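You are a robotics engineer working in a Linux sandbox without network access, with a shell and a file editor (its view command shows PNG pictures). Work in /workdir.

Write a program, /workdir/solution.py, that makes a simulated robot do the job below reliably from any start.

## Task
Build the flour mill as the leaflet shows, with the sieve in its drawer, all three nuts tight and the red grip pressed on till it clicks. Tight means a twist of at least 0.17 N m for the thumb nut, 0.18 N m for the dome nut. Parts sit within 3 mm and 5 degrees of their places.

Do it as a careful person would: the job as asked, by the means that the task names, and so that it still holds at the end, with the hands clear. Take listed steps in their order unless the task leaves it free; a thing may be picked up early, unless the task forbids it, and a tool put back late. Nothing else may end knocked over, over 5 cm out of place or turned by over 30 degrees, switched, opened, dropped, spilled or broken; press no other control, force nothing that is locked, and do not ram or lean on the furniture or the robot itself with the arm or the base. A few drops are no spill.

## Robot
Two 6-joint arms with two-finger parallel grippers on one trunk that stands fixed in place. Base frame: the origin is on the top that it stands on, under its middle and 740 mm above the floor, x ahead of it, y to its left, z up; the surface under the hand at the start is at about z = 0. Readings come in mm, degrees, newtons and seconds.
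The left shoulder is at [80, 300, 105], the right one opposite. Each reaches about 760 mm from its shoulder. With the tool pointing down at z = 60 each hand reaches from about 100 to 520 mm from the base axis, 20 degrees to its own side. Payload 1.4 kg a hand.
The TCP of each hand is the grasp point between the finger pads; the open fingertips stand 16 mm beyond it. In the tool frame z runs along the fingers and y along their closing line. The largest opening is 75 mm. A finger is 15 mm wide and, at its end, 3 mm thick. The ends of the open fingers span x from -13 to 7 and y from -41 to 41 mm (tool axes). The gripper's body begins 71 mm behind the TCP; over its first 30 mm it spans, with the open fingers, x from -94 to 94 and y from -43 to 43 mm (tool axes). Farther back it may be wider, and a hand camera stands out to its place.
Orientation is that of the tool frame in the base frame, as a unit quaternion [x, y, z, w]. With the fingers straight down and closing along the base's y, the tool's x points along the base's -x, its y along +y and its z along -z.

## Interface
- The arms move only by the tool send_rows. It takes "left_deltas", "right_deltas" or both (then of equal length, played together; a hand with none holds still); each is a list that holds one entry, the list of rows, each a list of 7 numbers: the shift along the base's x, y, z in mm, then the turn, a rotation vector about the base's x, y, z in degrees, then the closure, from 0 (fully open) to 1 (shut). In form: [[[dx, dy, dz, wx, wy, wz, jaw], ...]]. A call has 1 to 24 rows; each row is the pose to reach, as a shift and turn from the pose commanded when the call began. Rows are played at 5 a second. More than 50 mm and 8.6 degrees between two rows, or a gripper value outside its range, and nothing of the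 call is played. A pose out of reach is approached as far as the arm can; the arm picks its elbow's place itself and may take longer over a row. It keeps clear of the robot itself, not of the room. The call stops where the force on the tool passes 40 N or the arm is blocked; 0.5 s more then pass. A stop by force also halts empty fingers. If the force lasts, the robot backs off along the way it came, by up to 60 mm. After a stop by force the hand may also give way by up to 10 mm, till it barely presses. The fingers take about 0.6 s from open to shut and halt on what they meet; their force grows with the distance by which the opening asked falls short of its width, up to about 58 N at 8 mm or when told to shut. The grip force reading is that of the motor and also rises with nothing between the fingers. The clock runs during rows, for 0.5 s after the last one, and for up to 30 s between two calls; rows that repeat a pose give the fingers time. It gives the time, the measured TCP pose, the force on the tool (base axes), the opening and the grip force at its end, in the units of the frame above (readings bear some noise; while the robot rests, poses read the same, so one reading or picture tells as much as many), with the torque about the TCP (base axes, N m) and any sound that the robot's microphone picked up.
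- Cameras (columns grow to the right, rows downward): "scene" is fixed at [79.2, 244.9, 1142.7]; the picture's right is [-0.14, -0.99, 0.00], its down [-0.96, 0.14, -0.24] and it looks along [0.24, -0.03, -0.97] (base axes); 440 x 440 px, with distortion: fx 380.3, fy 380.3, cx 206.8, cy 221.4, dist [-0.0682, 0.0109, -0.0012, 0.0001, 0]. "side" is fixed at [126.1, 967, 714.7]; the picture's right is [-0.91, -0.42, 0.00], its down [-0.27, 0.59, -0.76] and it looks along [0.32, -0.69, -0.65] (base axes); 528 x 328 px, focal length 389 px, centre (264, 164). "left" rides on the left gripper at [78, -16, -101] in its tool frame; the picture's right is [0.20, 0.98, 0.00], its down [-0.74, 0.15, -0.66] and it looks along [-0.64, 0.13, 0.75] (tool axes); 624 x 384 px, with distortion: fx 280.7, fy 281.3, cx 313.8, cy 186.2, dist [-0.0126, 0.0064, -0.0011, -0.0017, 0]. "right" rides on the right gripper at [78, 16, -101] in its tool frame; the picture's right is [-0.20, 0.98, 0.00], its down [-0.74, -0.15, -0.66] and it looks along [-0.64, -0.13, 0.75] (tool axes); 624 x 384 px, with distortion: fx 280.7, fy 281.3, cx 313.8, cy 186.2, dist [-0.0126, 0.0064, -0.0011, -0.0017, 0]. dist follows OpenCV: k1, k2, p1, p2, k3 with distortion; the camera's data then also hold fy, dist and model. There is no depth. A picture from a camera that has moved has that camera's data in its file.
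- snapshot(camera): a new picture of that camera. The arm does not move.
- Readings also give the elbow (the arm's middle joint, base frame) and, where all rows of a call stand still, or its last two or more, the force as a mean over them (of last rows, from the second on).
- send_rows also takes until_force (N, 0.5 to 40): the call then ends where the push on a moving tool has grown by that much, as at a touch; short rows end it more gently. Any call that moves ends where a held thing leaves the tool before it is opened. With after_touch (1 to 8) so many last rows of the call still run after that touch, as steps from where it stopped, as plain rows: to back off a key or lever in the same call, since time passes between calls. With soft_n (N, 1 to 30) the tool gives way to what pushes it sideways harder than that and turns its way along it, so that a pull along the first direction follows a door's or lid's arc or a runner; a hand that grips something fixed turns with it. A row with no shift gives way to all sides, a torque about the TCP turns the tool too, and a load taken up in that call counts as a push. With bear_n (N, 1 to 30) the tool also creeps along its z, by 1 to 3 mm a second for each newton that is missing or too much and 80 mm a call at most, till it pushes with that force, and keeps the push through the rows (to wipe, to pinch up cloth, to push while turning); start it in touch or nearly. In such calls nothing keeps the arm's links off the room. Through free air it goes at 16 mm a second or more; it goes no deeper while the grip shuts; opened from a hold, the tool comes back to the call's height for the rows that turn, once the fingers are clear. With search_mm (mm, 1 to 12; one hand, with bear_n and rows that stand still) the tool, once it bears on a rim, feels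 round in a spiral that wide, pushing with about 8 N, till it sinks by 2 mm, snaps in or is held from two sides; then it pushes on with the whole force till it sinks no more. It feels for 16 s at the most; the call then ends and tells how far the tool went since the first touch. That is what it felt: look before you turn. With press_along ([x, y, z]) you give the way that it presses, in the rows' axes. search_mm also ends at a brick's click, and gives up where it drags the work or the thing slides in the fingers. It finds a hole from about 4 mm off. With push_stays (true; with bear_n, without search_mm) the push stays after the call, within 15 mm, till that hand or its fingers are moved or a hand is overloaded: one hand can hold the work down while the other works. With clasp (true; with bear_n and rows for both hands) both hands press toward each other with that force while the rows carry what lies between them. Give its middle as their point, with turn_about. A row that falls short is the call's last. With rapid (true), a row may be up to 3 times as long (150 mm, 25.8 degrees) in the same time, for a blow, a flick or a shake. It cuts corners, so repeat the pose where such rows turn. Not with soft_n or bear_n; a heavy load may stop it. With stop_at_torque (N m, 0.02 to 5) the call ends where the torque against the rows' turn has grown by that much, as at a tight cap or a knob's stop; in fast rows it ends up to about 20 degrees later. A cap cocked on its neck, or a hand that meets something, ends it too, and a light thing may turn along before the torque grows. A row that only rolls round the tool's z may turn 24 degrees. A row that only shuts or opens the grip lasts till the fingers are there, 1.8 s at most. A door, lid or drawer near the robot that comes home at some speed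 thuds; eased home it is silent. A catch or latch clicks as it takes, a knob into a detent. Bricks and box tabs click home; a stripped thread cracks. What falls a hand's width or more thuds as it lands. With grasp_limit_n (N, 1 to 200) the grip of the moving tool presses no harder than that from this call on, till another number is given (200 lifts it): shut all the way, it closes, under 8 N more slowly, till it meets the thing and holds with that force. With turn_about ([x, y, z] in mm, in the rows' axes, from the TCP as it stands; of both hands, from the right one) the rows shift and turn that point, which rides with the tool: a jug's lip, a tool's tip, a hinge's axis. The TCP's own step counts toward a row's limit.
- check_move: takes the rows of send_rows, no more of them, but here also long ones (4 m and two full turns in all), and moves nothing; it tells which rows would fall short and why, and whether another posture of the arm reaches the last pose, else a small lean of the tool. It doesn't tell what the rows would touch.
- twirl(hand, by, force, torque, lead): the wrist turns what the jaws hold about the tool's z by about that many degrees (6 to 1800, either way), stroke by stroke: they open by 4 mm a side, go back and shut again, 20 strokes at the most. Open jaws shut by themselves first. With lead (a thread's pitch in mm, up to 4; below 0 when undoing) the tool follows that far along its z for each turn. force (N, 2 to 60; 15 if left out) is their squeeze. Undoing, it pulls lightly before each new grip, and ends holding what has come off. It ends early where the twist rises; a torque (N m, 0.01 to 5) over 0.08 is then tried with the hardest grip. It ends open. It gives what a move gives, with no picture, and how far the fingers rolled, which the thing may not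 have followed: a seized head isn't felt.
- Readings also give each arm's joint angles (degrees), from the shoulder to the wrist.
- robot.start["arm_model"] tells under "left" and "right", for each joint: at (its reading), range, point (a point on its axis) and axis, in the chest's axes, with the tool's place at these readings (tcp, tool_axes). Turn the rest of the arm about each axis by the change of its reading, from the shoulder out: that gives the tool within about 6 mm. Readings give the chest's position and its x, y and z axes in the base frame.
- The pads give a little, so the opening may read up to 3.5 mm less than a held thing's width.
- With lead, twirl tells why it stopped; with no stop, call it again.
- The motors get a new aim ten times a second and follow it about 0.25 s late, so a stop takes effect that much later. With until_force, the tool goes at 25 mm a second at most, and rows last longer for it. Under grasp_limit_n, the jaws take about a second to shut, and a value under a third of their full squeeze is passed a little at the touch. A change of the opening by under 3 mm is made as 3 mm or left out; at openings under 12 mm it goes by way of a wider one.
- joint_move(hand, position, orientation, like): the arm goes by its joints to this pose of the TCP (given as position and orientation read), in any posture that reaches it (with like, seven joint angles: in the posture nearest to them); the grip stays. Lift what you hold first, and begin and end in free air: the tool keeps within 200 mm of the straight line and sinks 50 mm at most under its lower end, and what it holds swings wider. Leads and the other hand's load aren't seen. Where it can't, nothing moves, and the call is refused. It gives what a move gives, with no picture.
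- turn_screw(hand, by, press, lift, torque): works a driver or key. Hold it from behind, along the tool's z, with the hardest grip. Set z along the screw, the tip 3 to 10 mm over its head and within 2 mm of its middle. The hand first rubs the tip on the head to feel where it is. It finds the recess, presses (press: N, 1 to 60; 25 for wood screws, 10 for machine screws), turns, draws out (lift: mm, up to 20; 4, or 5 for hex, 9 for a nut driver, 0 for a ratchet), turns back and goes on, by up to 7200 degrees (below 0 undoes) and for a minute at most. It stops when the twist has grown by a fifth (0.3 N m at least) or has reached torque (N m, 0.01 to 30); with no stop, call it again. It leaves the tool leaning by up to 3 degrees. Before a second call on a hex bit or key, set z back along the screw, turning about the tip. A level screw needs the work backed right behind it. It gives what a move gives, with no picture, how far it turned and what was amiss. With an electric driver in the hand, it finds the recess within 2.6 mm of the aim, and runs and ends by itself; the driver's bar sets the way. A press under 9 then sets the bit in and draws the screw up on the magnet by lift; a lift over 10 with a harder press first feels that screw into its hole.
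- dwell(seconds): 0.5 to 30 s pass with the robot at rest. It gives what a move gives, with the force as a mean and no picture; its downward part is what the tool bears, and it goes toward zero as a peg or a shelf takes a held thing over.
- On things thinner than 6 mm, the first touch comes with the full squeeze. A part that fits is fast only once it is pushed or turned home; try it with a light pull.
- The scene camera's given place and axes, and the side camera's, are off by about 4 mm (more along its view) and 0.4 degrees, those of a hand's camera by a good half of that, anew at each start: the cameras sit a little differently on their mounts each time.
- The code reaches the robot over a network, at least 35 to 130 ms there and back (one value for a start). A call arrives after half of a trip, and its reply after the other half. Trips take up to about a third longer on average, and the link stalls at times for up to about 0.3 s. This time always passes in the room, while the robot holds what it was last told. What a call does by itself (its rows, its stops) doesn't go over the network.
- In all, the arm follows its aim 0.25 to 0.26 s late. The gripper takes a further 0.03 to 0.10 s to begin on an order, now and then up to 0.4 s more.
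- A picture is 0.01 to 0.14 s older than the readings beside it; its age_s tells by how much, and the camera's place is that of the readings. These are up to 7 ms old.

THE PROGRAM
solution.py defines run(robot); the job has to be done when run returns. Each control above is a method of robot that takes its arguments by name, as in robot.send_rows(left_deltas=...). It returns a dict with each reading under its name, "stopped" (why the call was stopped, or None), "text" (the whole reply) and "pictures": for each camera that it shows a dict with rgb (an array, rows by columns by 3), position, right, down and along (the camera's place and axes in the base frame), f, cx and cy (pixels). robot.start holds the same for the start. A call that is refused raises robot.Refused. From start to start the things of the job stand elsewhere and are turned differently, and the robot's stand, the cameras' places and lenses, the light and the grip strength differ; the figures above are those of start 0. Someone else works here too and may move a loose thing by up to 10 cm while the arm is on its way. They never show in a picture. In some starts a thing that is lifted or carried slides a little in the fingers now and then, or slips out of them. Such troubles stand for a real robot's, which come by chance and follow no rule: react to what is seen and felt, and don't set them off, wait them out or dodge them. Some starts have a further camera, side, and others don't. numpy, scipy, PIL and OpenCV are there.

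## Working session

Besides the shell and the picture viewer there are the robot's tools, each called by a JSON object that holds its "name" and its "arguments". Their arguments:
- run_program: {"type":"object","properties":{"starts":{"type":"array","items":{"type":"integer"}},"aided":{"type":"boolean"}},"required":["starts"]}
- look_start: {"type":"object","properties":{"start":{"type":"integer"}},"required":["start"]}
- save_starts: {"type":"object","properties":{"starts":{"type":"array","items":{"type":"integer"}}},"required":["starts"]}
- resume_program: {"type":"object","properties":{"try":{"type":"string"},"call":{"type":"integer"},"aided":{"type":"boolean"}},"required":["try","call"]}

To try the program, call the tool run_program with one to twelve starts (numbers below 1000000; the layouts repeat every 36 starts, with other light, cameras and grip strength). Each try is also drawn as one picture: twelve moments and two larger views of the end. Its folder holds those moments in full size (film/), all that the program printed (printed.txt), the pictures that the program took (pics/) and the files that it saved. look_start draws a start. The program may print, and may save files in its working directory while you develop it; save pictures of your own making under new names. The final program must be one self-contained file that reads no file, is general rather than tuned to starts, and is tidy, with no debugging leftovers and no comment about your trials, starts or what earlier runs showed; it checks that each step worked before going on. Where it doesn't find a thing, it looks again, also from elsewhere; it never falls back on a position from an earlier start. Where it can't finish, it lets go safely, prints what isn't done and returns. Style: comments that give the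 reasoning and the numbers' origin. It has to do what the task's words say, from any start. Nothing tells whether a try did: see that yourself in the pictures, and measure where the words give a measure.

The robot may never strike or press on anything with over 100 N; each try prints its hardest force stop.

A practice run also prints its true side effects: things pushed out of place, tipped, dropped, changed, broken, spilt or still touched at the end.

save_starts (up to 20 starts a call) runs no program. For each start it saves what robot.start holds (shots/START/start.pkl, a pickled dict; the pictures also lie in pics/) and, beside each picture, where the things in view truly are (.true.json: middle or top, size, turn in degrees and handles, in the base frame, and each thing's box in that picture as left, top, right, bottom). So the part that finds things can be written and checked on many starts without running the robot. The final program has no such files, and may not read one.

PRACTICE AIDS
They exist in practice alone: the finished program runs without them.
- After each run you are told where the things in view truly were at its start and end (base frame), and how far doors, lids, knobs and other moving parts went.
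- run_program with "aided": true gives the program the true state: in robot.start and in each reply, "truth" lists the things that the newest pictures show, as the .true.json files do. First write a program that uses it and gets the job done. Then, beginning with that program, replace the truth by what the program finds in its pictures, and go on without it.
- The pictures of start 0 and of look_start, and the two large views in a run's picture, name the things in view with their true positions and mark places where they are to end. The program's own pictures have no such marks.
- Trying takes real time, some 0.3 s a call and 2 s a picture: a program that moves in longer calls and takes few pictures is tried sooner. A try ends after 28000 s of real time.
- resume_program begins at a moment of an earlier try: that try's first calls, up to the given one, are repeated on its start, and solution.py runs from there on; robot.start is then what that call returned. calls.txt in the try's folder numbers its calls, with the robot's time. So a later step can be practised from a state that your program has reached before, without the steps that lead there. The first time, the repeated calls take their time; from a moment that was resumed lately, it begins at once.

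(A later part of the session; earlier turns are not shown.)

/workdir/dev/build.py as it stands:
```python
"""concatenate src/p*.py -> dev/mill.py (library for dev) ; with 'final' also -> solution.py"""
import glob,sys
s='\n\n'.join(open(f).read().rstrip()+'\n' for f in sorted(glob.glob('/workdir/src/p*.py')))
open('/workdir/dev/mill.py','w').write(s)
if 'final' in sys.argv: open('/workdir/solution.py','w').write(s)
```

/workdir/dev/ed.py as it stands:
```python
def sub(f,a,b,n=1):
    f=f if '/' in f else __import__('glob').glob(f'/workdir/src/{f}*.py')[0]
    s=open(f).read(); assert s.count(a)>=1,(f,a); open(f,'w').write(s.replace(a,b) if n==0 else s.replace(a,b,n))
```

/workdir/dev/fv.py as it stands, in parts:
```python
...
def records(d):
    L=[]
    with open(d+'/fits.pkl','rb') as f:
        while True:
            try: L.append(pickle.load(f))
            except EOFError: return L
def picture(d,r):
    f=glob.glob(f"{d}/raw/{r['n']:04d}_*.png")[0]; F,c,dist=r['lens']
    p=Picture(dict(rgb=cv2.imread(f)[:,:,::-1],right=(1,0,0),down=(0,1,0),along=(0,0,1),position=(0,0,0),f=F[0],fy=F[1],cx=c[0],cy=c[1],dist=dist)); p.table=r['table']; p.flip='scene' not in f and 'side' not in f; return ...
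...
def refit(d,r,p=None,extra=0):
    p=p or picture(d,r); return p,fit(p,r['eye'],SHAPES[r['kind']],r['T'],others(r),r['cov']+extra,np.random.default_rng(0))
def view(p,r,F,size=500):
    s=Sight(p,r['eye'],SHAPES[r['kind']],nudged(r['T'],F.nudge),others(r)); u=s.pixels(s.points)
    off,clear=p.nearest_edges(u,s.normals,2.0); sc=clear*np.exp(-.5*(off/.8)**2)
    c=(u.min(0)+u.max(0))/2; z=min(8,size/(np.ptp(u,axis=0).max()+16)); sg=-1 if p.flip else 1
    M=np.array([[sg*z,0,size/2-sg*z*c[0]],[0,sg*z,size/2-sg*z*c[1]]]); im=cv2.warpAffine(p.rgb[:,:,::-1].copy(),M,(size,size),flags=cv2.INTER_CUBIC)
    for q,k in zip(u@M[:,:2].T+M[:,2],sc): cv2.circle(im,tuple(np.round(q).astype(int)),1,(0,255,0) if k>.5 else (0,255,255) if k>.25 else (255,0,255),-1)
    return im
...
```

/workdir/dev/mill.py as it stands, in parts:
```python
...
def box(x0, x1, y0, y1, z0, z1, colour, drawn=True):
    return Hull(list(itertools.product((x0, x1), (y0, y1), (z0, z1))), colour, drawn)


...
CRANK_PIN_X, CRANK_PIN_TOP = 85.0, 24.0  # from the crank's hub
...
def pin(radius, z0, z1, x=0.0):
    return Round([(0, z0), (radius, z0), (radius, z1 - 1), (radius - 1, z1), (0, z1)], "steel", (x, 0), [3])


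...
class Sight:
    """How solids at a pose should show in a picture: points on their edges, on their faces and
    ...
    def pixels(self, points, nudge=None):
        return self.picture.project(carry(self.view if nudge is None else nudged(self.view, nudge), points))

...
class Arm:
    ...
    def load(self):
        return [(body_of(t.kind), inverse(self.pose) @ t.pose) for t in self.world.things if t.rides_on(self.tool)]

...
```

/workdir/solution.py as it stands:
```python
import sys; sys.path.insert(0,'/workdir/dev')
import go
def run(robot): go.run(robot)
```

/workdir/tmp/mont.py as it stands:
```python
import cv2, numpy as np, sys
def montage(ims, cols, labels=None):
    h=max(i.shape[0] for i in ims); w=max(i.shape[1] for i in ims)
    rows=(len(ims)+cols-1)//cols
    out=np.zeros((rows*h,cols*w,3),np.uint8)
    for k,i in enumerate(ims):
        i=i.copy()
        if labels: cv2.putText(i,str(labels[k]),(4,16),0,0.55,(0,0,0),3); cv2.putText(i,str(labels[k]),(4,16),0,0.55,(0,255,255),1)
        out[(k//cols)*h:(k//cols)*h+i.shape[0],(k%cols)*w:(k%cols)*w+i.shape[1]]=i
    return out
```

View /workdir/tmp/m.png

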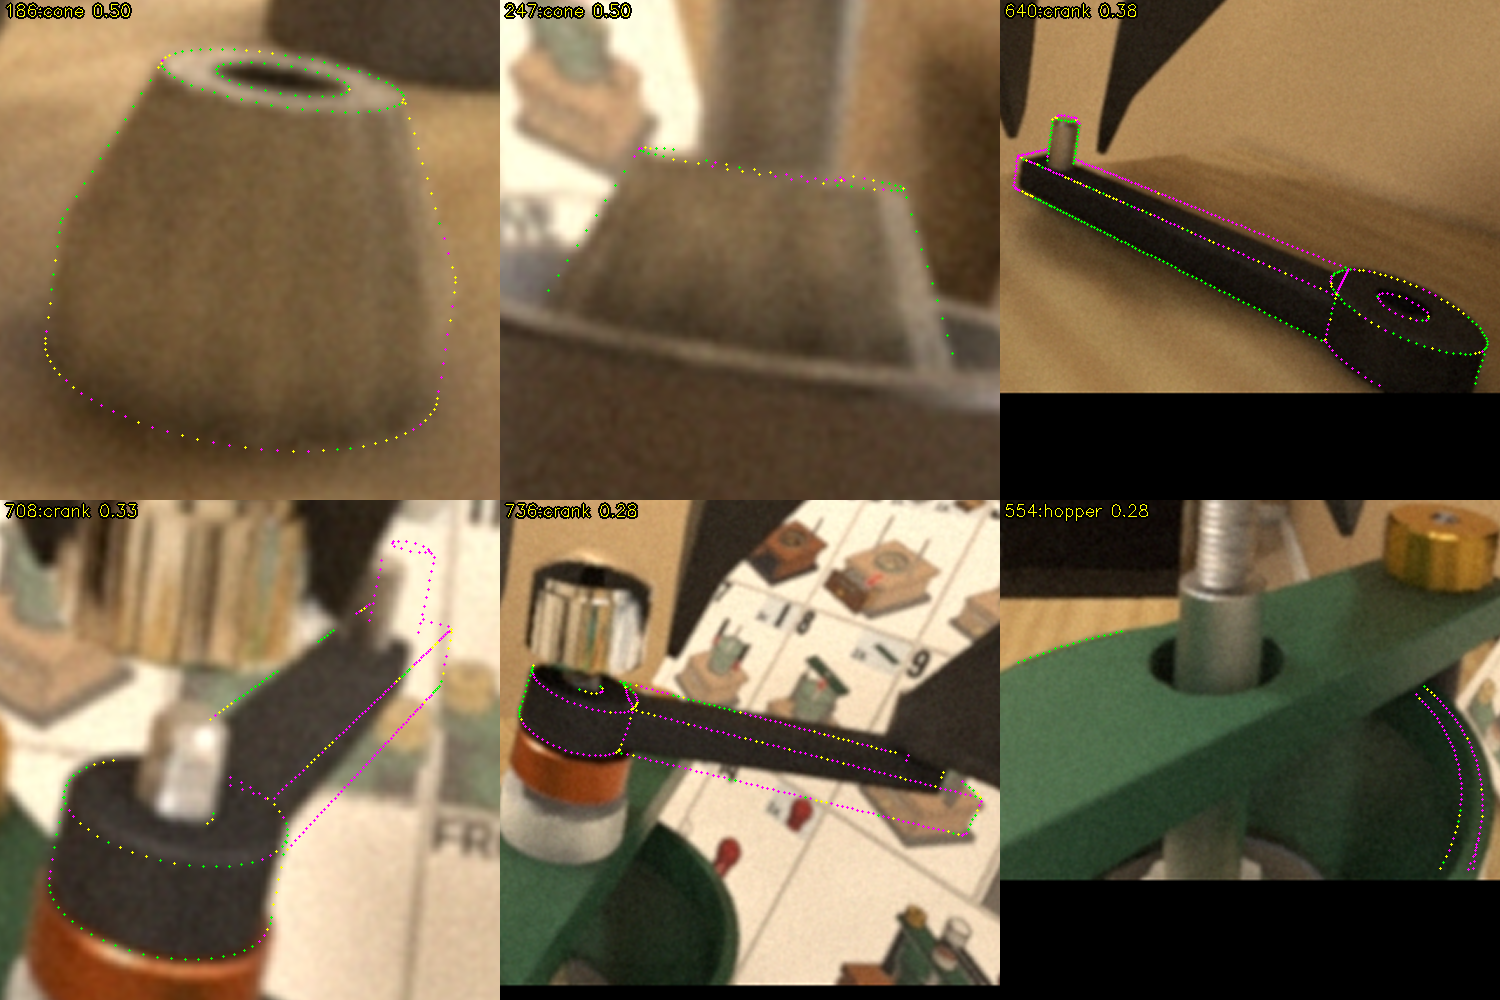

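```bash
cd /workdir; export PYTHONPATH=$PYTHONPATH:/workdir/tmp:/workdir/dev:/workdir/src OMP_NUM_THREADS=1
cat > tmp/t3.py <<'EOF'
from fv import *
R=[]
for d in sorted(glob.glob('/workdir/runs/044_*')):
    for r in records(d):
        if r['kind']=='crank' and norm((r['eye']-r['T'])[:3,3])<230 and r['edge']>.35: R.append((d,r,picture(d,r)))
print(len(R)); R=R[::max(1,len(R)//16)]
for w,z0,z1,x1 in [(7.2,0,10,96),(7,1,9,96),(6,0,10,96),(6,1,9,96),(7,1,10,96),(7,0,9,96),(7,2,10,96),(7,0,8,96),(6.5,1,9,95),(7,1,9,94),(8,1,9,96),(7,2,8,96),(8,2,8,96)]:
    SHAPES['crank'][1]=box(10,x1,-w,w,z0,z1,'black'); SHAPES['crank'][2]=pin(4,z1,24,85)
    E=[refit(d,r,p,np.diag([1,1,1,.3,.3,.3])**2)[1].edge for d,r,p in R]; print(w,z0,z1,x1,round(np.mean(E),3),np.round(np.array(E)*100))
EOF
python tmp/t3.py
```

```text
26
7.2 0 10 96 0.555 [47. 47. 39. 35. 47. 52. 53. 50. 51. 48. 51. 63. 66. 64. 66. 61. 63. 55. 62. 68. 55. 50. 55. 66. 65. 65.]
7 1 9 96 0.607 [54. 66. 52. 54. 58. 56. 58. 73. 69. 68. 67. 67. 73. 71. 72. 67. 65. 44. 56. 53. 50. 65. 66. 59. 48. 45.]
6 0 10 96 0.606 [47. 58. 54. 58. 47. 47. 48. 68. 67. 71. 66. 44. 70. 71. 70. 67. 62. 42. 62. 68. 69. 54. 68. 65. 66. 67.]
6 1 9 96 0.574 [57. 43. 43. 46. 50. 56. 55. 63. 59. 65. 63. 70. 80. 75. 69. 72. 61. 33. 56. 60. 56. 68. 68. 34. 41. 48.]
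7 1 10 96 0.603 [49. 48. 51. 63. 64. 41. 47. 72. 62. 59. 61. 64. 68. 66. 67. 64. 63. 53. 59. 58. 62. 52. 73. 69. 64. 71.]
7 0 9 96 0.602 [49. 49. 51. 57. 61. 51. 54. 72. 65. 60. 61. 67. 73. 71. 72. 67. 65. 40. 58. 56. 59. 54. 71. 63. 62. 56.]
7 2 10 96 0.578 [53. 66. 61. 57. 43. 42. 59. 71. 65. 64. 65. 64. 68. 66. 67. 64. 63. 45. 56. 65. 50. 65. 61. 45. 37. 43.]
7 0 8 96 0.624 [56. 70. 65. 68. 71. 70. 75. 74. 68. 69. 66. 71. 79. 74. 70. 70. 60. 40. 57. 59. 34. 64. 72. 38. 44. 41.]
6.5 1 9 95 0.596 [64. 59. 52. 52. 52. 56. 55. 75. 72. 74. 70. 67. 76. 75. 69. 67. 63. 39. 58. 58. 49. 61. 70. 37. 36. 44.]
7 1 9 94 0.589 [49. 65. 49. 55. 49. 55. 57. 73. 68. 68. 66. 67. 72. 72. 71. 69. 65. 38. 58. 55. 47. 57. 74. 52. 35. 47.]
8 1 9 96 0.573 [45. 46. 52. 56. 60. 51. 52. 60. 45. 47. 51. 65. 68. 66. 67. 57. 64. 55. 55. 58. 53. 68. 73. 59. 53. 63.]
7 2 8 96 0.56 [53. 48. 51. 43. 39. 41. 52. 50. 71. 72. 68. 71. 79. 74. 70. 70. 60. 37. 57. 52. 42. 60. 53. 46. 49. 49.]
8 2 8 96 0.552 [48. 47. 47. 49. 53. 56. 57. 68. 49. 54. 61. 67. 71. 71. 72. 67. 66. 43. 58. 53. 41. 48. 61. 47. 41. 41.]
```

```bash
cd /workdir; export PYTHONPATH=$PYTHONPATH:/workdir/tmp:/workdir/dev:/workdir/src OMP_NUM_THREADS=1
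cat > tmp/t3.py <<'EOF'
from fv import *
R=[]
for d in sorted(glob.glob('/workdir/runs/044_*')):
    for r in records(d):
        if r['kind']=='crank' and norm((r['eye']-r['T'])[:3,3])<230 and r['edge']>.35: R.append((d,r,picture(d,r)))
SHAPES['crank'][1]=box(10,96,-7,7,0,8,'black'); SHAPES['crank'][2]=pin(4,8,24,85)
ims=[];names=[]
for i in (1,4,8,12,17,20,23,24,25):
    d,r,p=R[i]; F=refit(d,r,p,np.diag([1,1,1,.3,.3,.3])**2)[1]
    p.rgb=(255*(p.rgb/255.)**.5).astype(np.uint8)
    ims.append(view(p,r,F)); names.append(f"{d[-3:]} {r['n']} {F.edge:.2f}")
cv2.imwrite('/workdir/tmp/m.png',montage(ims,3,names))
EOF
python tmp/t3.py
```

```text
(no output)
```

View /workdir/tmp/m.png

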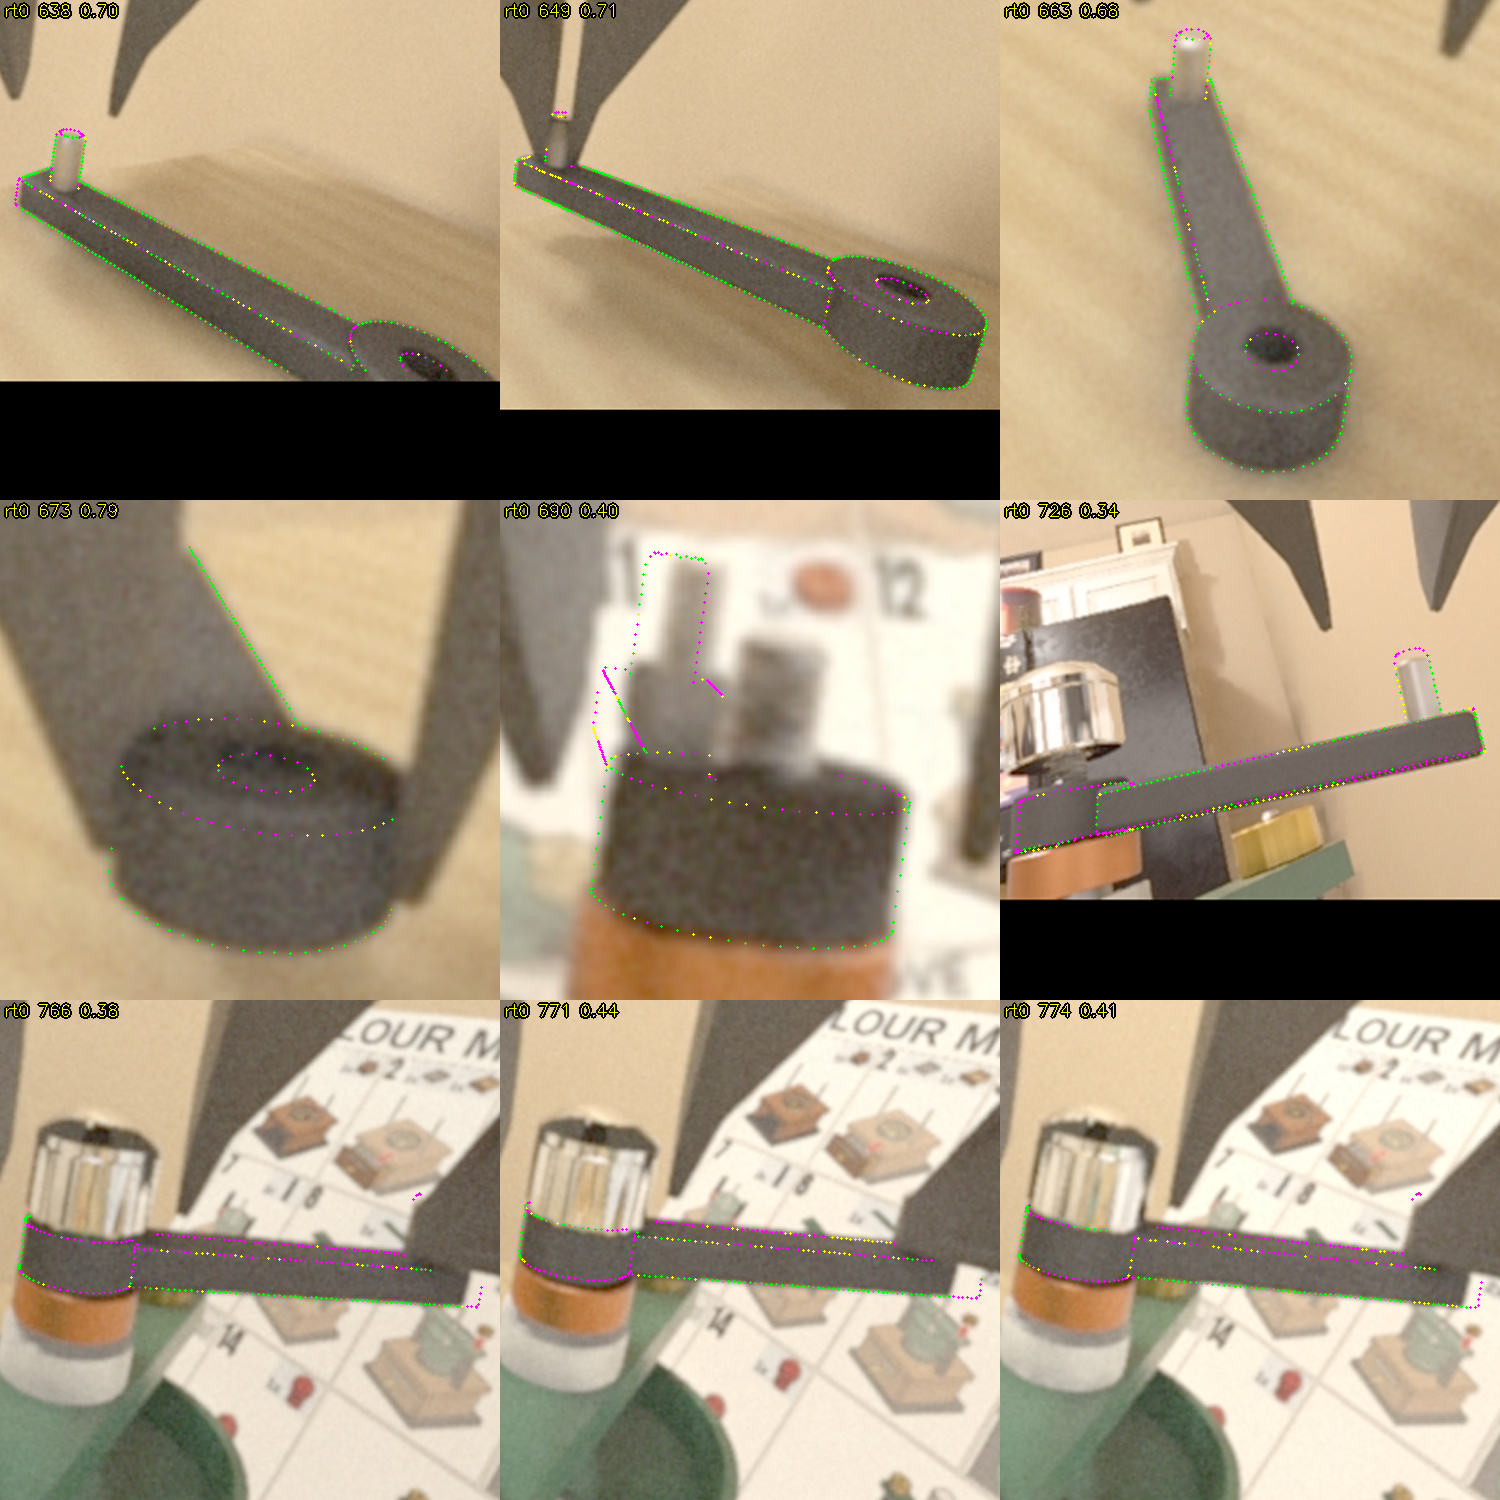

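```bash
cd /workdir; export PYTHONPATH=$PYTHONPATH:/workdir/tmp:/workdir/dev:/workdir/src OMP_NUM_THREADS=1
python - <<'EOF'
import json,glob
f=sorted(glob.glob('/workdir/shots/0/pics/*scene*.true.json'))[0]
d=json.load(open(f))
L=d if isinstance(d,list) else d.get('things')
for t in L: print({k:v for k,v in t.items() if k!='box'})
EOF
cat > tmp/t3.py <<'EOF'
from fv import *
R=[]
for d in sorted(glob.glob('/workdir/runs/044_*')):
    for r in records(d):
        if r['kind']=='crank' and norm((r['eye']-r['T'])[:3,3])<230 and r['edge']>.35: R.append((d,r,picture(d,r)))
for w,z0,z1,x1 in [(7,1,9,96),(7,0,8,96),(7,0,9,96),(7,1,9,95),(6.5,0.5,9,96),(7,.5,8.5,96),(7,1,10,96),(6,0,10,96),(6.5,1,9,96)]:
    SHAPES['crank'][1]=box(10,x1,-w,w,z0,z1,'black'); SHAPES['crank'][2]=pin(4,z1,24,85)
    E=[refit(d,r,p,np.diag([1,1,1,.5,1,1.5])**2)[1].edge for d,r,p in R]; print(w,z0,z1,x1,round(np.mean(E),3),np.round(np.array(E)*100))
EOF
python tmp/t3.py
```

```text
{'name': 'mill case', 'centre': [398.0, 226.0, 85.0], 'size': [150.0, 150.0, 170.0], 'yaw': -91.0, 'tilt': 0, 'foot_top_z': [0.0, 170.0]}
{'name': 'flour drawer', 'centre': [185.0, 432.0, 24.0], 'size': [120.0, 141.0, 48.0], 'yaw': 13.0, 'tilt': 0, 'foot_top_z': [0.0, 48.0]}
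{'name': 'flour sieve', 'centre': [353.0, 386.0, 10.0], 'size': [87.0, 105.0, 19.0], 'yaw': 175.0, 'tilt': 0, 'foot_top_z': [0.0, 19.0]}
{'name': 'mill shaft', 'centre': [480.0, 94.0, 72.0], 'size': [18.0, 18.0, 135.0], 'yaw': -89.0, 'tilt': 0, 'foot_top_z': [5.0, 140.0]}
{'name': 'grinding cone', 'centre': [227.0, 244.0, 13.0], 'size': [36.0, 36.0, 26.0], 'yaw': 120.0, 'tilt': 0, 'foot_top_z': [0.0, 26.0]}
{'name': 'grinding ring', 'centre': [264.0, 83.0, 14.0], 'size': [60.0, 60.0, 28.0], 'yaw': 20.0, 'tilt': 0, 'foot_top_z': [0.0, 28.0]}
{'name': 'mill hopper', 'centre': [476.0, -16.0, 23.0], 'size': [88.0, 88.0, 46.0], 'yaw': -91.0, 'tilt': 0, 'foot_top_z': [0.0, 46.0]}
{'name': 'pillar', 'centre': [368.0, 91.0, 41.0], 'size': [18.0, 17.0, 72.0], 'yaw': -89.0, 'tilt': 0, 'foot_top_z': [5.0, 77.0]}
{'name': 'pillar', 'centre': [424.0, 93.0, 41.0], 'size': [18.0, 17.0, 72.0], 'yaw': -89.0, 'tilt': 0, 'foot_top_z': [5.0, 77.0]}
{'name': 'bridge bar', 'centre': [390.0, 584.0, 5.0], 'size': [136.0, 30.0, 10.0], 'yaw': 3.0, 'tilt': 0, 'foot_top_z': [0.0, 10.0]}
{'name': 'bearing bush', 'centre': [154.0, 114.0, 9.0], 'size': [28.0, 28.0, 18.0], 'yaw': 124.0, 'tilt': 0, 'foot_top_z': [0.0, 18.0]}
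{'name': 'copper spacer', 'centre': [450.0, -101.0, 5.0], 'size': [26.0, 26.0, 9.0], 'yaw': -49.0, 'tilt': 0, 'foot_top_z': [0.0, 9.0]}
{'name': 'crank', 'centre': [607.0, 546.0, 12.0], 'size': [108.0, 24.0, 24.0], 'yaw': 104.0, 'tilt': 0, 'foot_top_z': [0.0, 24.0]}
{'name': 'thumb nut', 'centre': [309.0, 2.0, 6.0], 'size': [25.0, 24.0, 12.0], 'yaw': -82.0, 'tilt': 0, 'foot_top_z': [0.0, 12.0]}
{'name': 'thumb nut', 'centre': [372.0, -57.0, 6.0], 'size': [25.0, 24.0, 12.0], 'yaw': -23.0, 'tilt': 0, 'foot_top_z': [0.0, 12.0]}
{'name': 'dome nut', 'centre': [208.0, -104.0, 12.0], 'size': [26.0, 26.0, 23.0], 'yaw': -16.0, 'tilt': 0, 'foot_top_z': [0.0, 23.0]}
7 1 9 96 0.61 [61. 68. 57. 55. 56. 56. 58. 73. 70. 68. 67. 68. 73. 71. 74. 51. 64. 42. 66. 47. 53. 68. 60. 51. 48. 61.]
7 0 8 96 0.638 [60. 71. 69. 72. 73. 70. 74. 74. 69. 69. 67. 73. 79. 77. 72. 63. 65. 43. 65. 46. 36. 68. 70. 39. 54. 41.]
7 0 9 96 0.607 [54. 54. 53. 59. 61. 50. 51. 72. 66. 61. 63. 68. 73. 71. 74. 51. 64. 31. 63. 59. 51. 69. 69. 63. 64. 62.]
7 1 9 95 0.624 [62. 69. 55. 55. 54. 54. 56. 76. 69. 68. 67. 68. 73. 73. 68. 58. 66. 55. 67. 57. 41. 67. 73. 57. 54. 63.]
6.5 0.5 9 96 0.631 [62. 64. 57. 57. 58. 57. 61. 75. 72. 74. 71. 67. 78. 73. 68. 61. 66. 39. 69. 41. 49. 75. 74. 57. 53. 62.]
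7 0.5 8.5 96 0.637 [61. 69. 65. 66. 65. 66. 69. 75. 70. 69. 67. 67. 77. 76. 69. 60. 65. 51. 64. 39. 48. 67. 71. 46. 55. 60.]
7 1 10 96 0.609 [53. 50. 47. 58. 65. 43. 44. 73. 63. 60. 61. 65. 67. 65. 68. 61. 62. 49. 68. 60. 50. 66. 73. 69. 69. 72.]
6 0 10 96 0.629 [48. 60. 52. 56. 44. 47. 48. 70. 68. 72. 67. 67. 70. 71. 72. 68. 61. 53. 69. 69. 66. 64. 70. 70. 66. 67.]
6.5 1 9 96 0.604 [62. 64. 53. 52. 48. 58. 57. 74. 72. 73. 71. 67. 78. 73. 68. 61. 66. 40. 67. 54. 45. 67. 69. 41. 36. 53.]
```

```bash
cd /workdir; export PYTHONPATH=$PYTHONPATH:/workdir/tmp:/workdir/dev:/workdir/src OMP_NUM_THREADS=1
cat > tmp/t3.py <<'EOF'
from fv import *
R=[]
for d in sorted(glob.glob('/workdir/runs/044_*')):
    for r in records(d):
        if r['kind']=='crank' and norm((r['eye']-r['T'])[:3,3])<230 and r['edge']>.35: R.append((d,r,picture(d,r)))
ims=[]
for i,box_ in ((2,None),(20,None),(21,None),(24,None)):
    d,r,p=R[i]; im=(255*(p.rgb[::-1,::-1,::-1]/255.)**.45).astype(np.uint8)
    s=Sight(p,r['eye'],SHAPES['crank'],r['T'],[]); u=p.size-1-s.pixels(s.points); a=np.maximum(u.min(0)-15,0).astype(int); b=(u.max(0)+15).astype(int)
    im=im[a[1]:b[1],a[0]:b[0]]; z=min(750/im.shape[1],450/im.shape[0]); im=cv2.resize(im,None,fx=z,fy=z,interpolation=cv2.INTER_CUBIC); o=np.zeros((450,750,3),np.uint8); o[:im.shape[0],:im.shape[1]]=im[:450,:750]; ims.append(o)
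cv2.imwrite('/workdir/tmp/m.png',np.vstack([np.hstack(ims[:2]),np.hstack(ims[2:])]))
EOF
python tmp/t3.py
```

```text
(no output)
```

View /workdir/tmp/m.png

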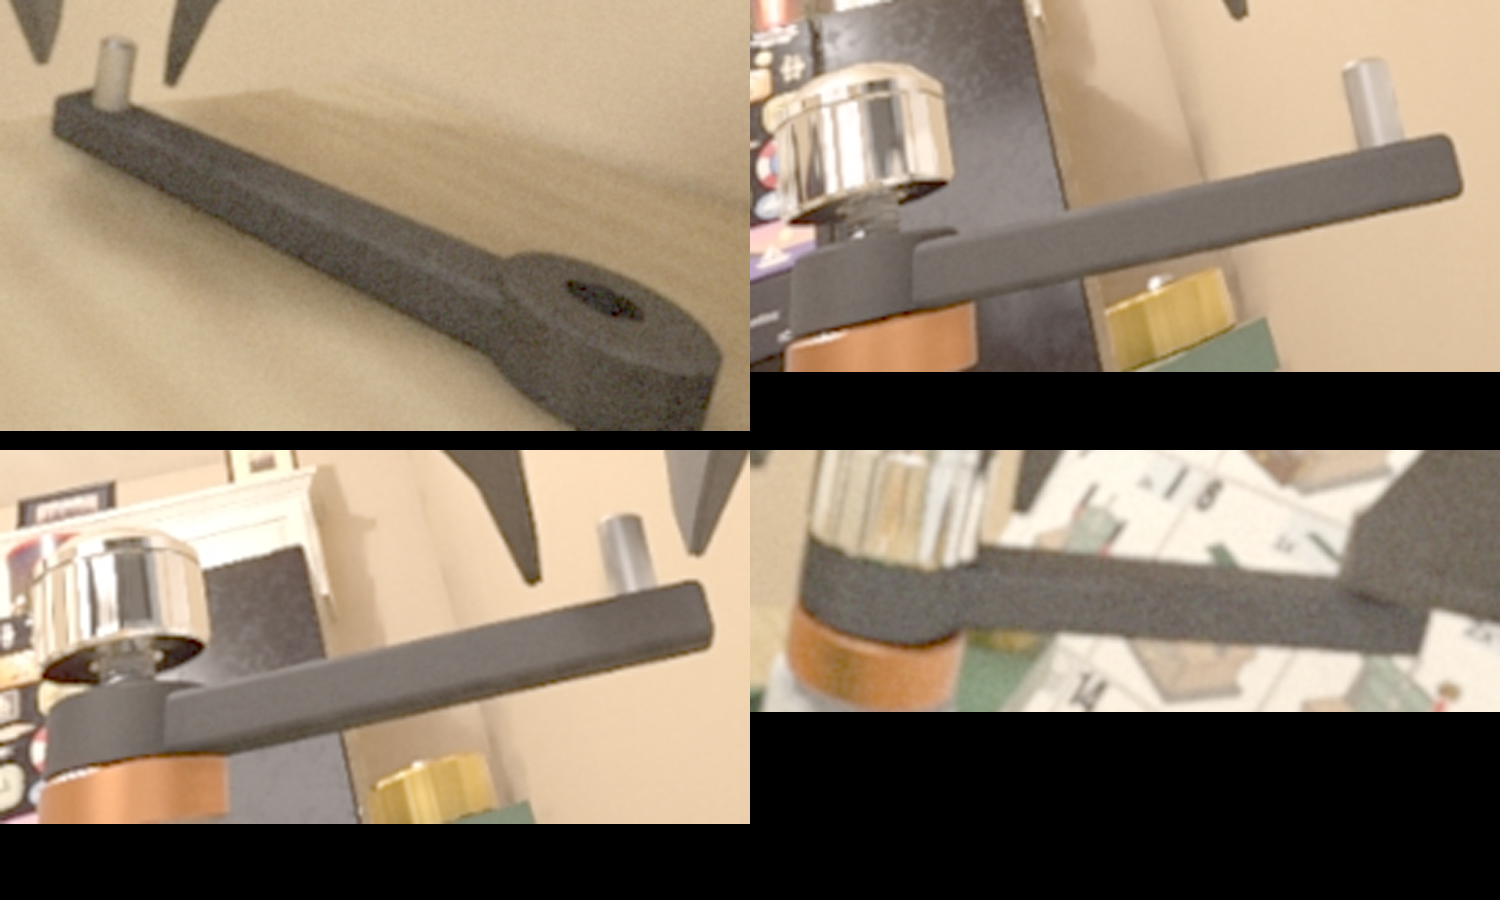

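```bash
cd /workdir; export PYTHONPATH=$PYTHONPATH:/workdir/tmp:/workdir/dev:/workdir/src OMP_NUM_THREADS=1
python - <<'EOF'
from ed import sub
sub('p20','box(10, 96, -7.2, 7.2, 0, 10, "black"),\n              pin(4, 10, CRANK_PIN_TOP, CRANK_PIN_X)],','box(10, 96, -7, 7, 0, 8, "black"),\n              pin(4, 8, CRANK_PIN_TOP, CRANK_PIN_X)],')
EOF
python dev/build.py
python3 dev/short.py runs/044_start0/log.txt | sed -n '/=== 17 the dome/,$p' | grep -vE "^[0-9]+ t=" | cut -c1-220 | head -90; grep -n -i "grip" runs/03[5-9]*/log.txt runs/040*/log.txt | cut -c1-200 | tail -20
```

```text
=== 17 the dome nut
 * way dome nut 0.2 left 35 [(0.1)]
692 l1 d 0,0,0 got 0.7,-0.1,0.8 z234 w41.5 F-2,0,-2  
693 l18 d -201,-354,-146 r40/40 got -199,-356,-145 z89 w41.5 F0,1,1  
694 L dome nut n104 e.39 s2 d1.6
695 l5 d 0.2,-1,-37 got 0,0.7,-36 z53 w41.5 F0,-1,0 until_force:14 
696 L dome nut n114 e.51 s3 d1.2
697 l3 d 0.3,0.2,-18 got -0.5,0.5,-20 z33 w41.5 F0,1,1 until_force:14 
698 L grip n104 e.52 f.65 s2 d0.7 | dome nut n117 e.58 s1 d0.6
699 l2 d 1.5,-1.4,-5 got 1.8,-1.9,-5.1 z28 w41.5 F-1,-1,0  
700 l1 d 0,0,0 got 0.2,-0.1,0 z28 w24.9c F0,-1,1  
701 L dome nut n95 e.50 s2 d0.9
702 l5 d -1.1,0.9,32 got -2.6,3.2,22 z50 w24.9c F1,0,-1  
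703 L dome nut n98 e.50 s2 d1.6
704 l2 d -2.5,3.1,5.7 got -2.2,3.5,6.6 z57 w24.9c F-1,0,-1  
705 L dome nut n99 e.54 s1 d1.1
706 l24 d 213,293,196 r60/60 got 214,290,198 z254 w24.9c F1,-2,1  
707 l6 d -8.2,54,-19 r6/6 got -7.3,54,-17 z238 w24.9c F1,0,0  
708 L case n24 e.53 f.55 s1 d0.9 | bridge n148 e.67 f.73 s1 d0.5 | crank BAD n276 e.32 f.62 s2 d0.9 | shaft n30 e.69 s3 d0.4 | dome nut n102 e.42 s0 d1.1
709 l2 d 3.2,-2.7,-3.7 got 1,-1.1,-2.1 z236 w24.9c F0,0,0  
710 l3 d 2,-1.4,-6.7 got 1.8,-1.6,-8.6 z227 w24.9c F-1,0,1 until_force:7 
711 L case n28 e.48 f.58 s0 d0.6 | bridge n164 e.63 f.70 s11 d1.4 | crank BAD n244 e.32 f.54 s3 d1.3 | dome nut n102 e.45 s1 d1.2
 * aligned [-0.5 -0.3 2.8 0.1 0.2 -0.2]
712 l9 d 0,0,-10 got -0.5,-0.2,-5.9 z221 w25.0c F1,1,4  
 * sank to [-0.8 0.4 -2.9 0.9 -0.4 -0.3]
713 l3 d 0,0,-4 got -0.1,0.2,-0.2 z221 w25.0c F-1,1,5  
714 L case n44 e.58 f.54 s4 d1.4 | bridge n175 e.66 f.71 s5 d1.4 | crank n220 e.56 f.66 s27 d0.9 | dome nut n102 e.44 s1 d0.8
 * end [-0.9 1 1.4 1.5 -0.7 -0.5]
715 l2 d 0,0,4.5 got 0.5,0.3,0.2 z221 w25.0c F-2,0,-1  
716 l1 d 0,0,0 got 0.6,-0.5,0.3 z221 w33.0 F0,0,0  
717 l2 d -2.8,2.6,11 got -0.8,1.1,9.1 z230 w33.0 F-1,0,-1  
718 L case BAD n21 e.42 f.34 s0 d0.2 | bridge n154 e.68 f.74 s3 d0.7 | crank BAD n203 e.29 f.48 s3 d0.6 | dome nut n121 e.55 s6 d3.0
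719 l3 d -0.6,1.1,24 got -0.6,0.2,24 z254 w33.0 F0,0,-2  
 * seated True [1.2 -1.2 2.3 -0.3 0.2 0]
--- done the dome nut t=1184 cpu 4 | case at [402.0, 243.0, 85.0] y-145.0 t0; dome nut rel(-2,3,196) y-162 t1
== checkpoint 18 call 719 real 1076s
=== 18 tightening the dome nut
720 l21 d -285,339,-18 r49/48 got -286,341,-16 z238 w33.0 F0,0,0  
 * steady 3.2432304173778066 75 -122
721 r1 d 0,0,0 got -0.1,-0.1,0 z237 w24.2 F0,0,0  
722 r24 d 442,510,6.4 r71/71 got 441,506,8.1 z245 w24.2 F6,2,3  
723 r9 d -125,262,-4.8 r31/32 got -126,264,-4.7 z241 w24.2 F0,-1,1  
724 L crank WIDE n137 e.59 f.54 s3 d3.1 | dome nut n107 e.54 s6 d1.3
725 r4 d 0.6,2.6,-24 r2/2 got 1.3,3.8,-24 z216 w24.2 F0,1,1 until_force:14 
726 L crank n330 e.63 f.57 s11 d1.3 | spacer n47 e.60 f.69 s12 d2.4
727 r3 d 0.6,0.5,-13 r2/2 got 1.8,1.4,-19 z198 w24.2 F4,3,1 until_force:14 
728 L bridge n167 e.77 f.75 s8 d2.3 | crank WIDE n312 e.47 f.57 s7 d1.1
729 r3 d 0.1,-2.6,-4.9 r5/5 got -0.4,-2.3,-4.8 z193 w24.2 F2,2,0  
730 r1 d 0,0,0 got 0.2,-0.2,0.3 z193 w6.7c F3,2,0  
731 r3 d 0,0,-6 got 1.2,0.4,-0.7 z192 w6.7c F2,1,1  
 * stroke 40 60 -60
732 l1 d 0,0,0 got -0.1,0.3,0.1 z238 w37.0 F0,0,1  
733 l23 d 287,-348,6.1 r91/92 got 288,-351,8.1 z246 w37.0 F-1,1,-2  
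734 L bridge n61 e.69 f.60 s0 d0.5 | crank BAD n242 e.24 f.50 s2 d0.7 | dome nut n114 e.48 s1 d0.5
735 l5 d -0.6,0.1,-26 got -0.6,0.8,-28 z218 w37.0 F1,0,1  
736 L bridge n133 e.69 f.63 s1 d0.4 | crank BAD n304 e.28 f.41 s1 d0.2 | dome nut n118 e.49 s1 d0.7
 * left 9.28
737 l16 d 0.2,0,0.6 got -0.9,1.9,2.1 z220 w36.9 F-2,1,-1 rapid:True 
 * left 8.86
738 l16 d 0,0,-0.4 got 0.5,-0.6,-1.8 z218 w36.7 F2,-1,2 rapid:True 
 * left 8.44
739 l16 d 0,0,-0.4 got -1.2,-0.1,0.1 z218 w37.0 F-2,1,-2 rapid:True 
740 L bridge n136 e.74 f.56 s15 d1.4 | crank BAD n292 e.28 f.44 s2 d0.7 | dome nut n118 e.55 s3 d0.8
741 l2 d 2.7,-2.2,-1.3 got 3.5,-1.2,-1.6 z217 w37.0 F-1,1,-1  
 * left 7.67
742 l16 d -2.7,1.3,-0.1 got -3.6,1.2,1 z218 w36.7 F-1,1,-1 rapid:True 
 * left 7.25
743 l16 d 0,0,-0.4 got 1.2,-1.4,-0.5 z217 w36.6 F-1,1,-2 rapid:True 
 * left 6.83
744 l16 d 0,0,-0.4 got 1,0.6,-1.9 z215 w36.9 F-2,1,-2 rapid:True 
745 L bridge n142 e.73 f.68 s1 d0.2 | crank BAD n289 e.22 f.41 s1 d0.3 | dome nut n118 e.53 s4 d0.7
 * left 6.32
746 l16 d 0.6,-0.1,-0.4 got 0,0.4,-0.2 z215 w36.7 F2,-1,2 rapid:True 
 * left 5.9
747 l16 d 0,0,-0.4 got -0.4,-0.3,0 z215 w37.4 F-2,1,-1 rapid:True 
 * left 5.48
748 l16 d 0,0,-0.4 got -1.6,-0.3,-1.3 z214 w36.9 F-3,2,-3 rapid:True 
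749 L bridge n149 e.72 f.67 s4 d0.8 | crank BAD n272 e.22 f.43 s2 d0.7 | dome nut n116 e.50 s1 d0.5
750 l2 d 2.8,-1,0.2 got 3.3,-2.1,1.6 z215 w36.9 F-1,0,-1  
 * left 5.19
751 l16 d -2.8,1.5,-0.3 got -1.4,1.9,0.5 z216 w36.9 F-1,2,-2 rapid:True 
 * left 4.77
752 l16 d 0,0,-0.4 got -0.4,2.3,-1.8 z214 w37.2 F0,0,-1 rapid:True 
 * left 4.35
753 l16 d 0,0,-0.4 got 0,-2.1,1.8 z216 w36.7 F-2,2,-3 rapid:True 
754 L bridge n143 e.75 f.66 s3 d0.7 | crank BAD n269 e.24 f.45 s3 d0.9 | dome nut n118 e.46 s1 d0.6
755 l2 d 2.1,-0.9,-2.1 got 1.6,-0.6,-1.9 z214 w36.7 F-1,0,0  
 * left 4.3
756 l16 d -2,0.5,1.8 got -0.5,-0.3,-0.3 z214 w36.9 F-2,2,-3 rapid:True 
 * left 3.88
runs/037_start0/log.txt:2:921 look 0.8s crank n195 e0.44 f0.69 s13 d3.2 | grip n125 e0.76 f0.55 s2 d1.0
runs/037_start0/log.txt:4:923 look 0.9s crank n218 e0.51 f0.69 s8 d1.2 | grip n125 e0.72 f0.55 s3 d0.7 | thumb nut n31 e0.62 f0.49 s4 d1.3 | dome nut n81 e0.40 f-1.00 s8 d1.3
runs/037_start0/log.txt:9:   T aligned [(' case', [377.0, 239.0, 85.0], -52.0, 0), ('crank', [403.0, 205.0, 188.0], -50.0, 1), ('e nut', [377.0, 237.0, 200.0], -106.0, 1), (' grip', [432.0, 173.0, 220
runs/037_start0/log.txt:13:   T 0 [(' case', [377.0, 239.0, 85.0], -52.0, 0), ('crank', [404.0, 205.0, 188.0], -50.0, 1), ('e nut', [378.0, 236.0, 200.0], -106.0, 1), (' grip', [433.0, 172.0, 215.0], 
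runs/037_start0/log.txt:17:   T 1 [(' case', [377.0, 239.0, 85.0], -52.0, 0), ('crank', [404.0, 205.0, 188.0], -50.0, 1), ('e nut', [378.0, 237.0, 200.0], -106.0, 1), (' grip', [433.0, 172.0, 206.0], 
runs/037_start0/log.txt:21:   T 2 [(' case', [377.0, 239.0, 85.0], -52.0, 0), ('crank', [405.0, 205.0, 188.0], -50.0, 1), ('e nut', [378.0, 237.0, 200.0], -106.0, 1), (' grip', [433.0, 172.0, 205.0], 
runs/037_start0/log.txt:25:   T 3 [(' case', [377.0, 239.0, 85.0], -52.0, 0), ('crank', [406.0, 206.0, 188.0], -49.0, 2), ('e nut', [379.0, 237.0, 200.0], -105.0, 2), (' grip', [435.0, 173.0, 205.0], 
runs/037_start0/log.txt:29:   T 4 [(' case', [377.0, 239.0, 85.0], -52.0, 0), ('crank', [407.0, 206.0, 188.0], -49.0, 2), ('e nut', [380.0, 237.0, 200.0], -104.0, 2), (' grip', [436.0, 174.0, 204.0], 
runs/037_start0/log.txt:34:   T 12 [(' case', [377.0, 239.0, 85.0], -52.0, 0), ('crank', [408.0, 207.0, 188.0], -46.0, 2), ('e nut', [380.0, 237.0, 200.0], -102.0, 2), (' grip', [439.0, 176.0, 204.0],
runs/037_start0/log.txt:38:   T 20 [(' case', [377.0, 239.0, 85.0], -52.0, 0), ('crank', [411.0, 209.0, 187.0], -42.0, 2), ('e nut', [381.0, 237.0, 200.0], -98.0, 2), (' grip', [444.0, 179.0, 203.0], 
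runs/037_start0/log.txt:42:   T 28 [(' case', [383.0, 231.0, 93.0], -52.0, 6), ('crank', [426.0, 196.0, 190.0], -37.0, 8), ('e nut', [395.0, 220.0, 207.0], -94.0, 8), (' grip', [462.0, 168.0, 200.0], 
runs/037_start0/log.txt:45:dict_keys(['stopped', 'text', 'time', 'left_position', 'left_orientation', 'left_wrist_force', 'left_mean force', 'left_ft_torque', 'left_gripper_width', 'left_grasp_force',
runs/037_start0/log.txt:47:   T open [(' case', [377.0, 239.0, 85.0], -52.0, 0), ('crank', [408.0, 207.0, 188.0], -47.0, 2), ('e nut', [380.0, 237.0, 200.0], -103.0, 2), (' grip', [437.0, 175.0, 203.0
runs/039_start0/log.txt:2:   T in [(' case', [377.0, 239.0, 85.0], -52.0, 0), ('crank', [402.0, 205.0, 189.0], -52.0, 1), ('e nut', [377.0, 238.0, 200.0], -108.0, 1), (' grip', [430.0, 172.0, 207.0], 
runs/039_start0/log.txt:4:   T down [(' case', [377.0, 239.0, 85.0], -52.0, 0), ('crank', [404.0, 205.0, 188.0], -52.0, 1), ('e nut', [379.0, 238.0, 200.0], -108.0, 1), (' grip', [431.0, 171.0, 205.0]
runs/039_start0/log.txt:6:   T 12 [(' case', [377.0, 239.0, 85.0], -52.0, 0), ('crank', [404.0, 204.0, 188.0], -53.0, 2), ('e nut', [379.0, 237.0, 200.0], -108.0, 2), (' grip', [431.0, 170.0, 204.0], 
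runs/039_start0/log.txt:8:   T 18 [(' case', [377.0, 239.0, 85.0], -52.0, 0), ('crank', [405.0, 204.0, 188.0], -53.0, 2), ('e nut', [380.0, 237.0, 200.0], -108.0, 2), (' grip', [431.0, 170.0, 203.0], 
runs/039_start0/log.txt:10:   T eased [(' case', [377.0, 239.0, 85.0], -52.0, 0), ('crank', [404.0, 205.0, 188.0], -53.0, 1), ('e nut', [379.0, 238.0, 200.0], -108.0, 1), (' grip', [431.0, 171.0, 204.
runs/039_start0/log.txt:12:   T open [(' case', [377.0, 239.0, 85.0], -52.0, 0), ('crank', [404.0, 205.0, 188.0], -53.0, 1), ('e nut', [379.0, 238.0, 200.0], -108.0, 1), (' grip', [430.0, 171.0, 204.0
runs/039_start0/log.txt:14:942 look 0.8s crank BAD n83 e0.23 f0.72 s4 d1.6 | grip n135 e0.66 f0.57 s6 d2.3
```

```bash
cd /workdir; export PYTHONPATH=$PYTHONPATH:/workdir/tmp:/workdir/dev:/workdir/src OMP_NUM_THREADS=1
python dev/fv.py 044_start0 698:dome 705:dome 718:dome 724:dome 736:dome 749:dome 754:dome 766:dome 774:dome
```

```text
698:dome e0.58 None 117 [-0.1  0.3  0.4 -0.1 -0.   0.1] sig [0.5 0.4 0.4 0.2 0.1 0.2] True
705:dome e0.53 None 99 [-1.  -0.   0.5  1.  -0.7 -0.4] sig [0.8 0.4 0.4 1.1 1.2 2.5] True
718:dome e0.55 None 121 [ 1.7 -1.2  2.2 -0.3  0.3 -0. ] sig [1.3 1.2 1.3 0.7 0.7 0.1] True
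724:dome e0.54 None 107 [-0.8  0.9 -0.6  0.9  0.8 -0. ] sig [1.3 1.3 3.  0.6 0.7 0.3] True
736:dome e0.49 None 118 [ 0.4  0.4  0.4  0.  -0.1  0. ] sig [0.5 0.6 0.5 0.4 0.3 0.1] True
749:dome e0.50 None 116 [ 0.4  0.1  0.3  0.  -0.1 -0. ] sig [0.4 0.6 0.6 0.3 0.2 0.1] True
754:dome e0.46 None 118 [-0.1 -0.3  0.5  0.  -0.1 -0. ] sig [0.4 0.6 0.6 0.3 0.2 0.1] True
766:dome e0.52 None 119 [-0.4  0.7  0.1 -0.6 -0.5 -0. ] sig [0.4 0.7 0.6 0.8 0.6 0.1] True
774:dome e0.60 None 118 [-1.   1.3  1.5  2.9  1.2 -0. ] sig [0.6 0.8 4.  2.1 2.  0.1] True
```

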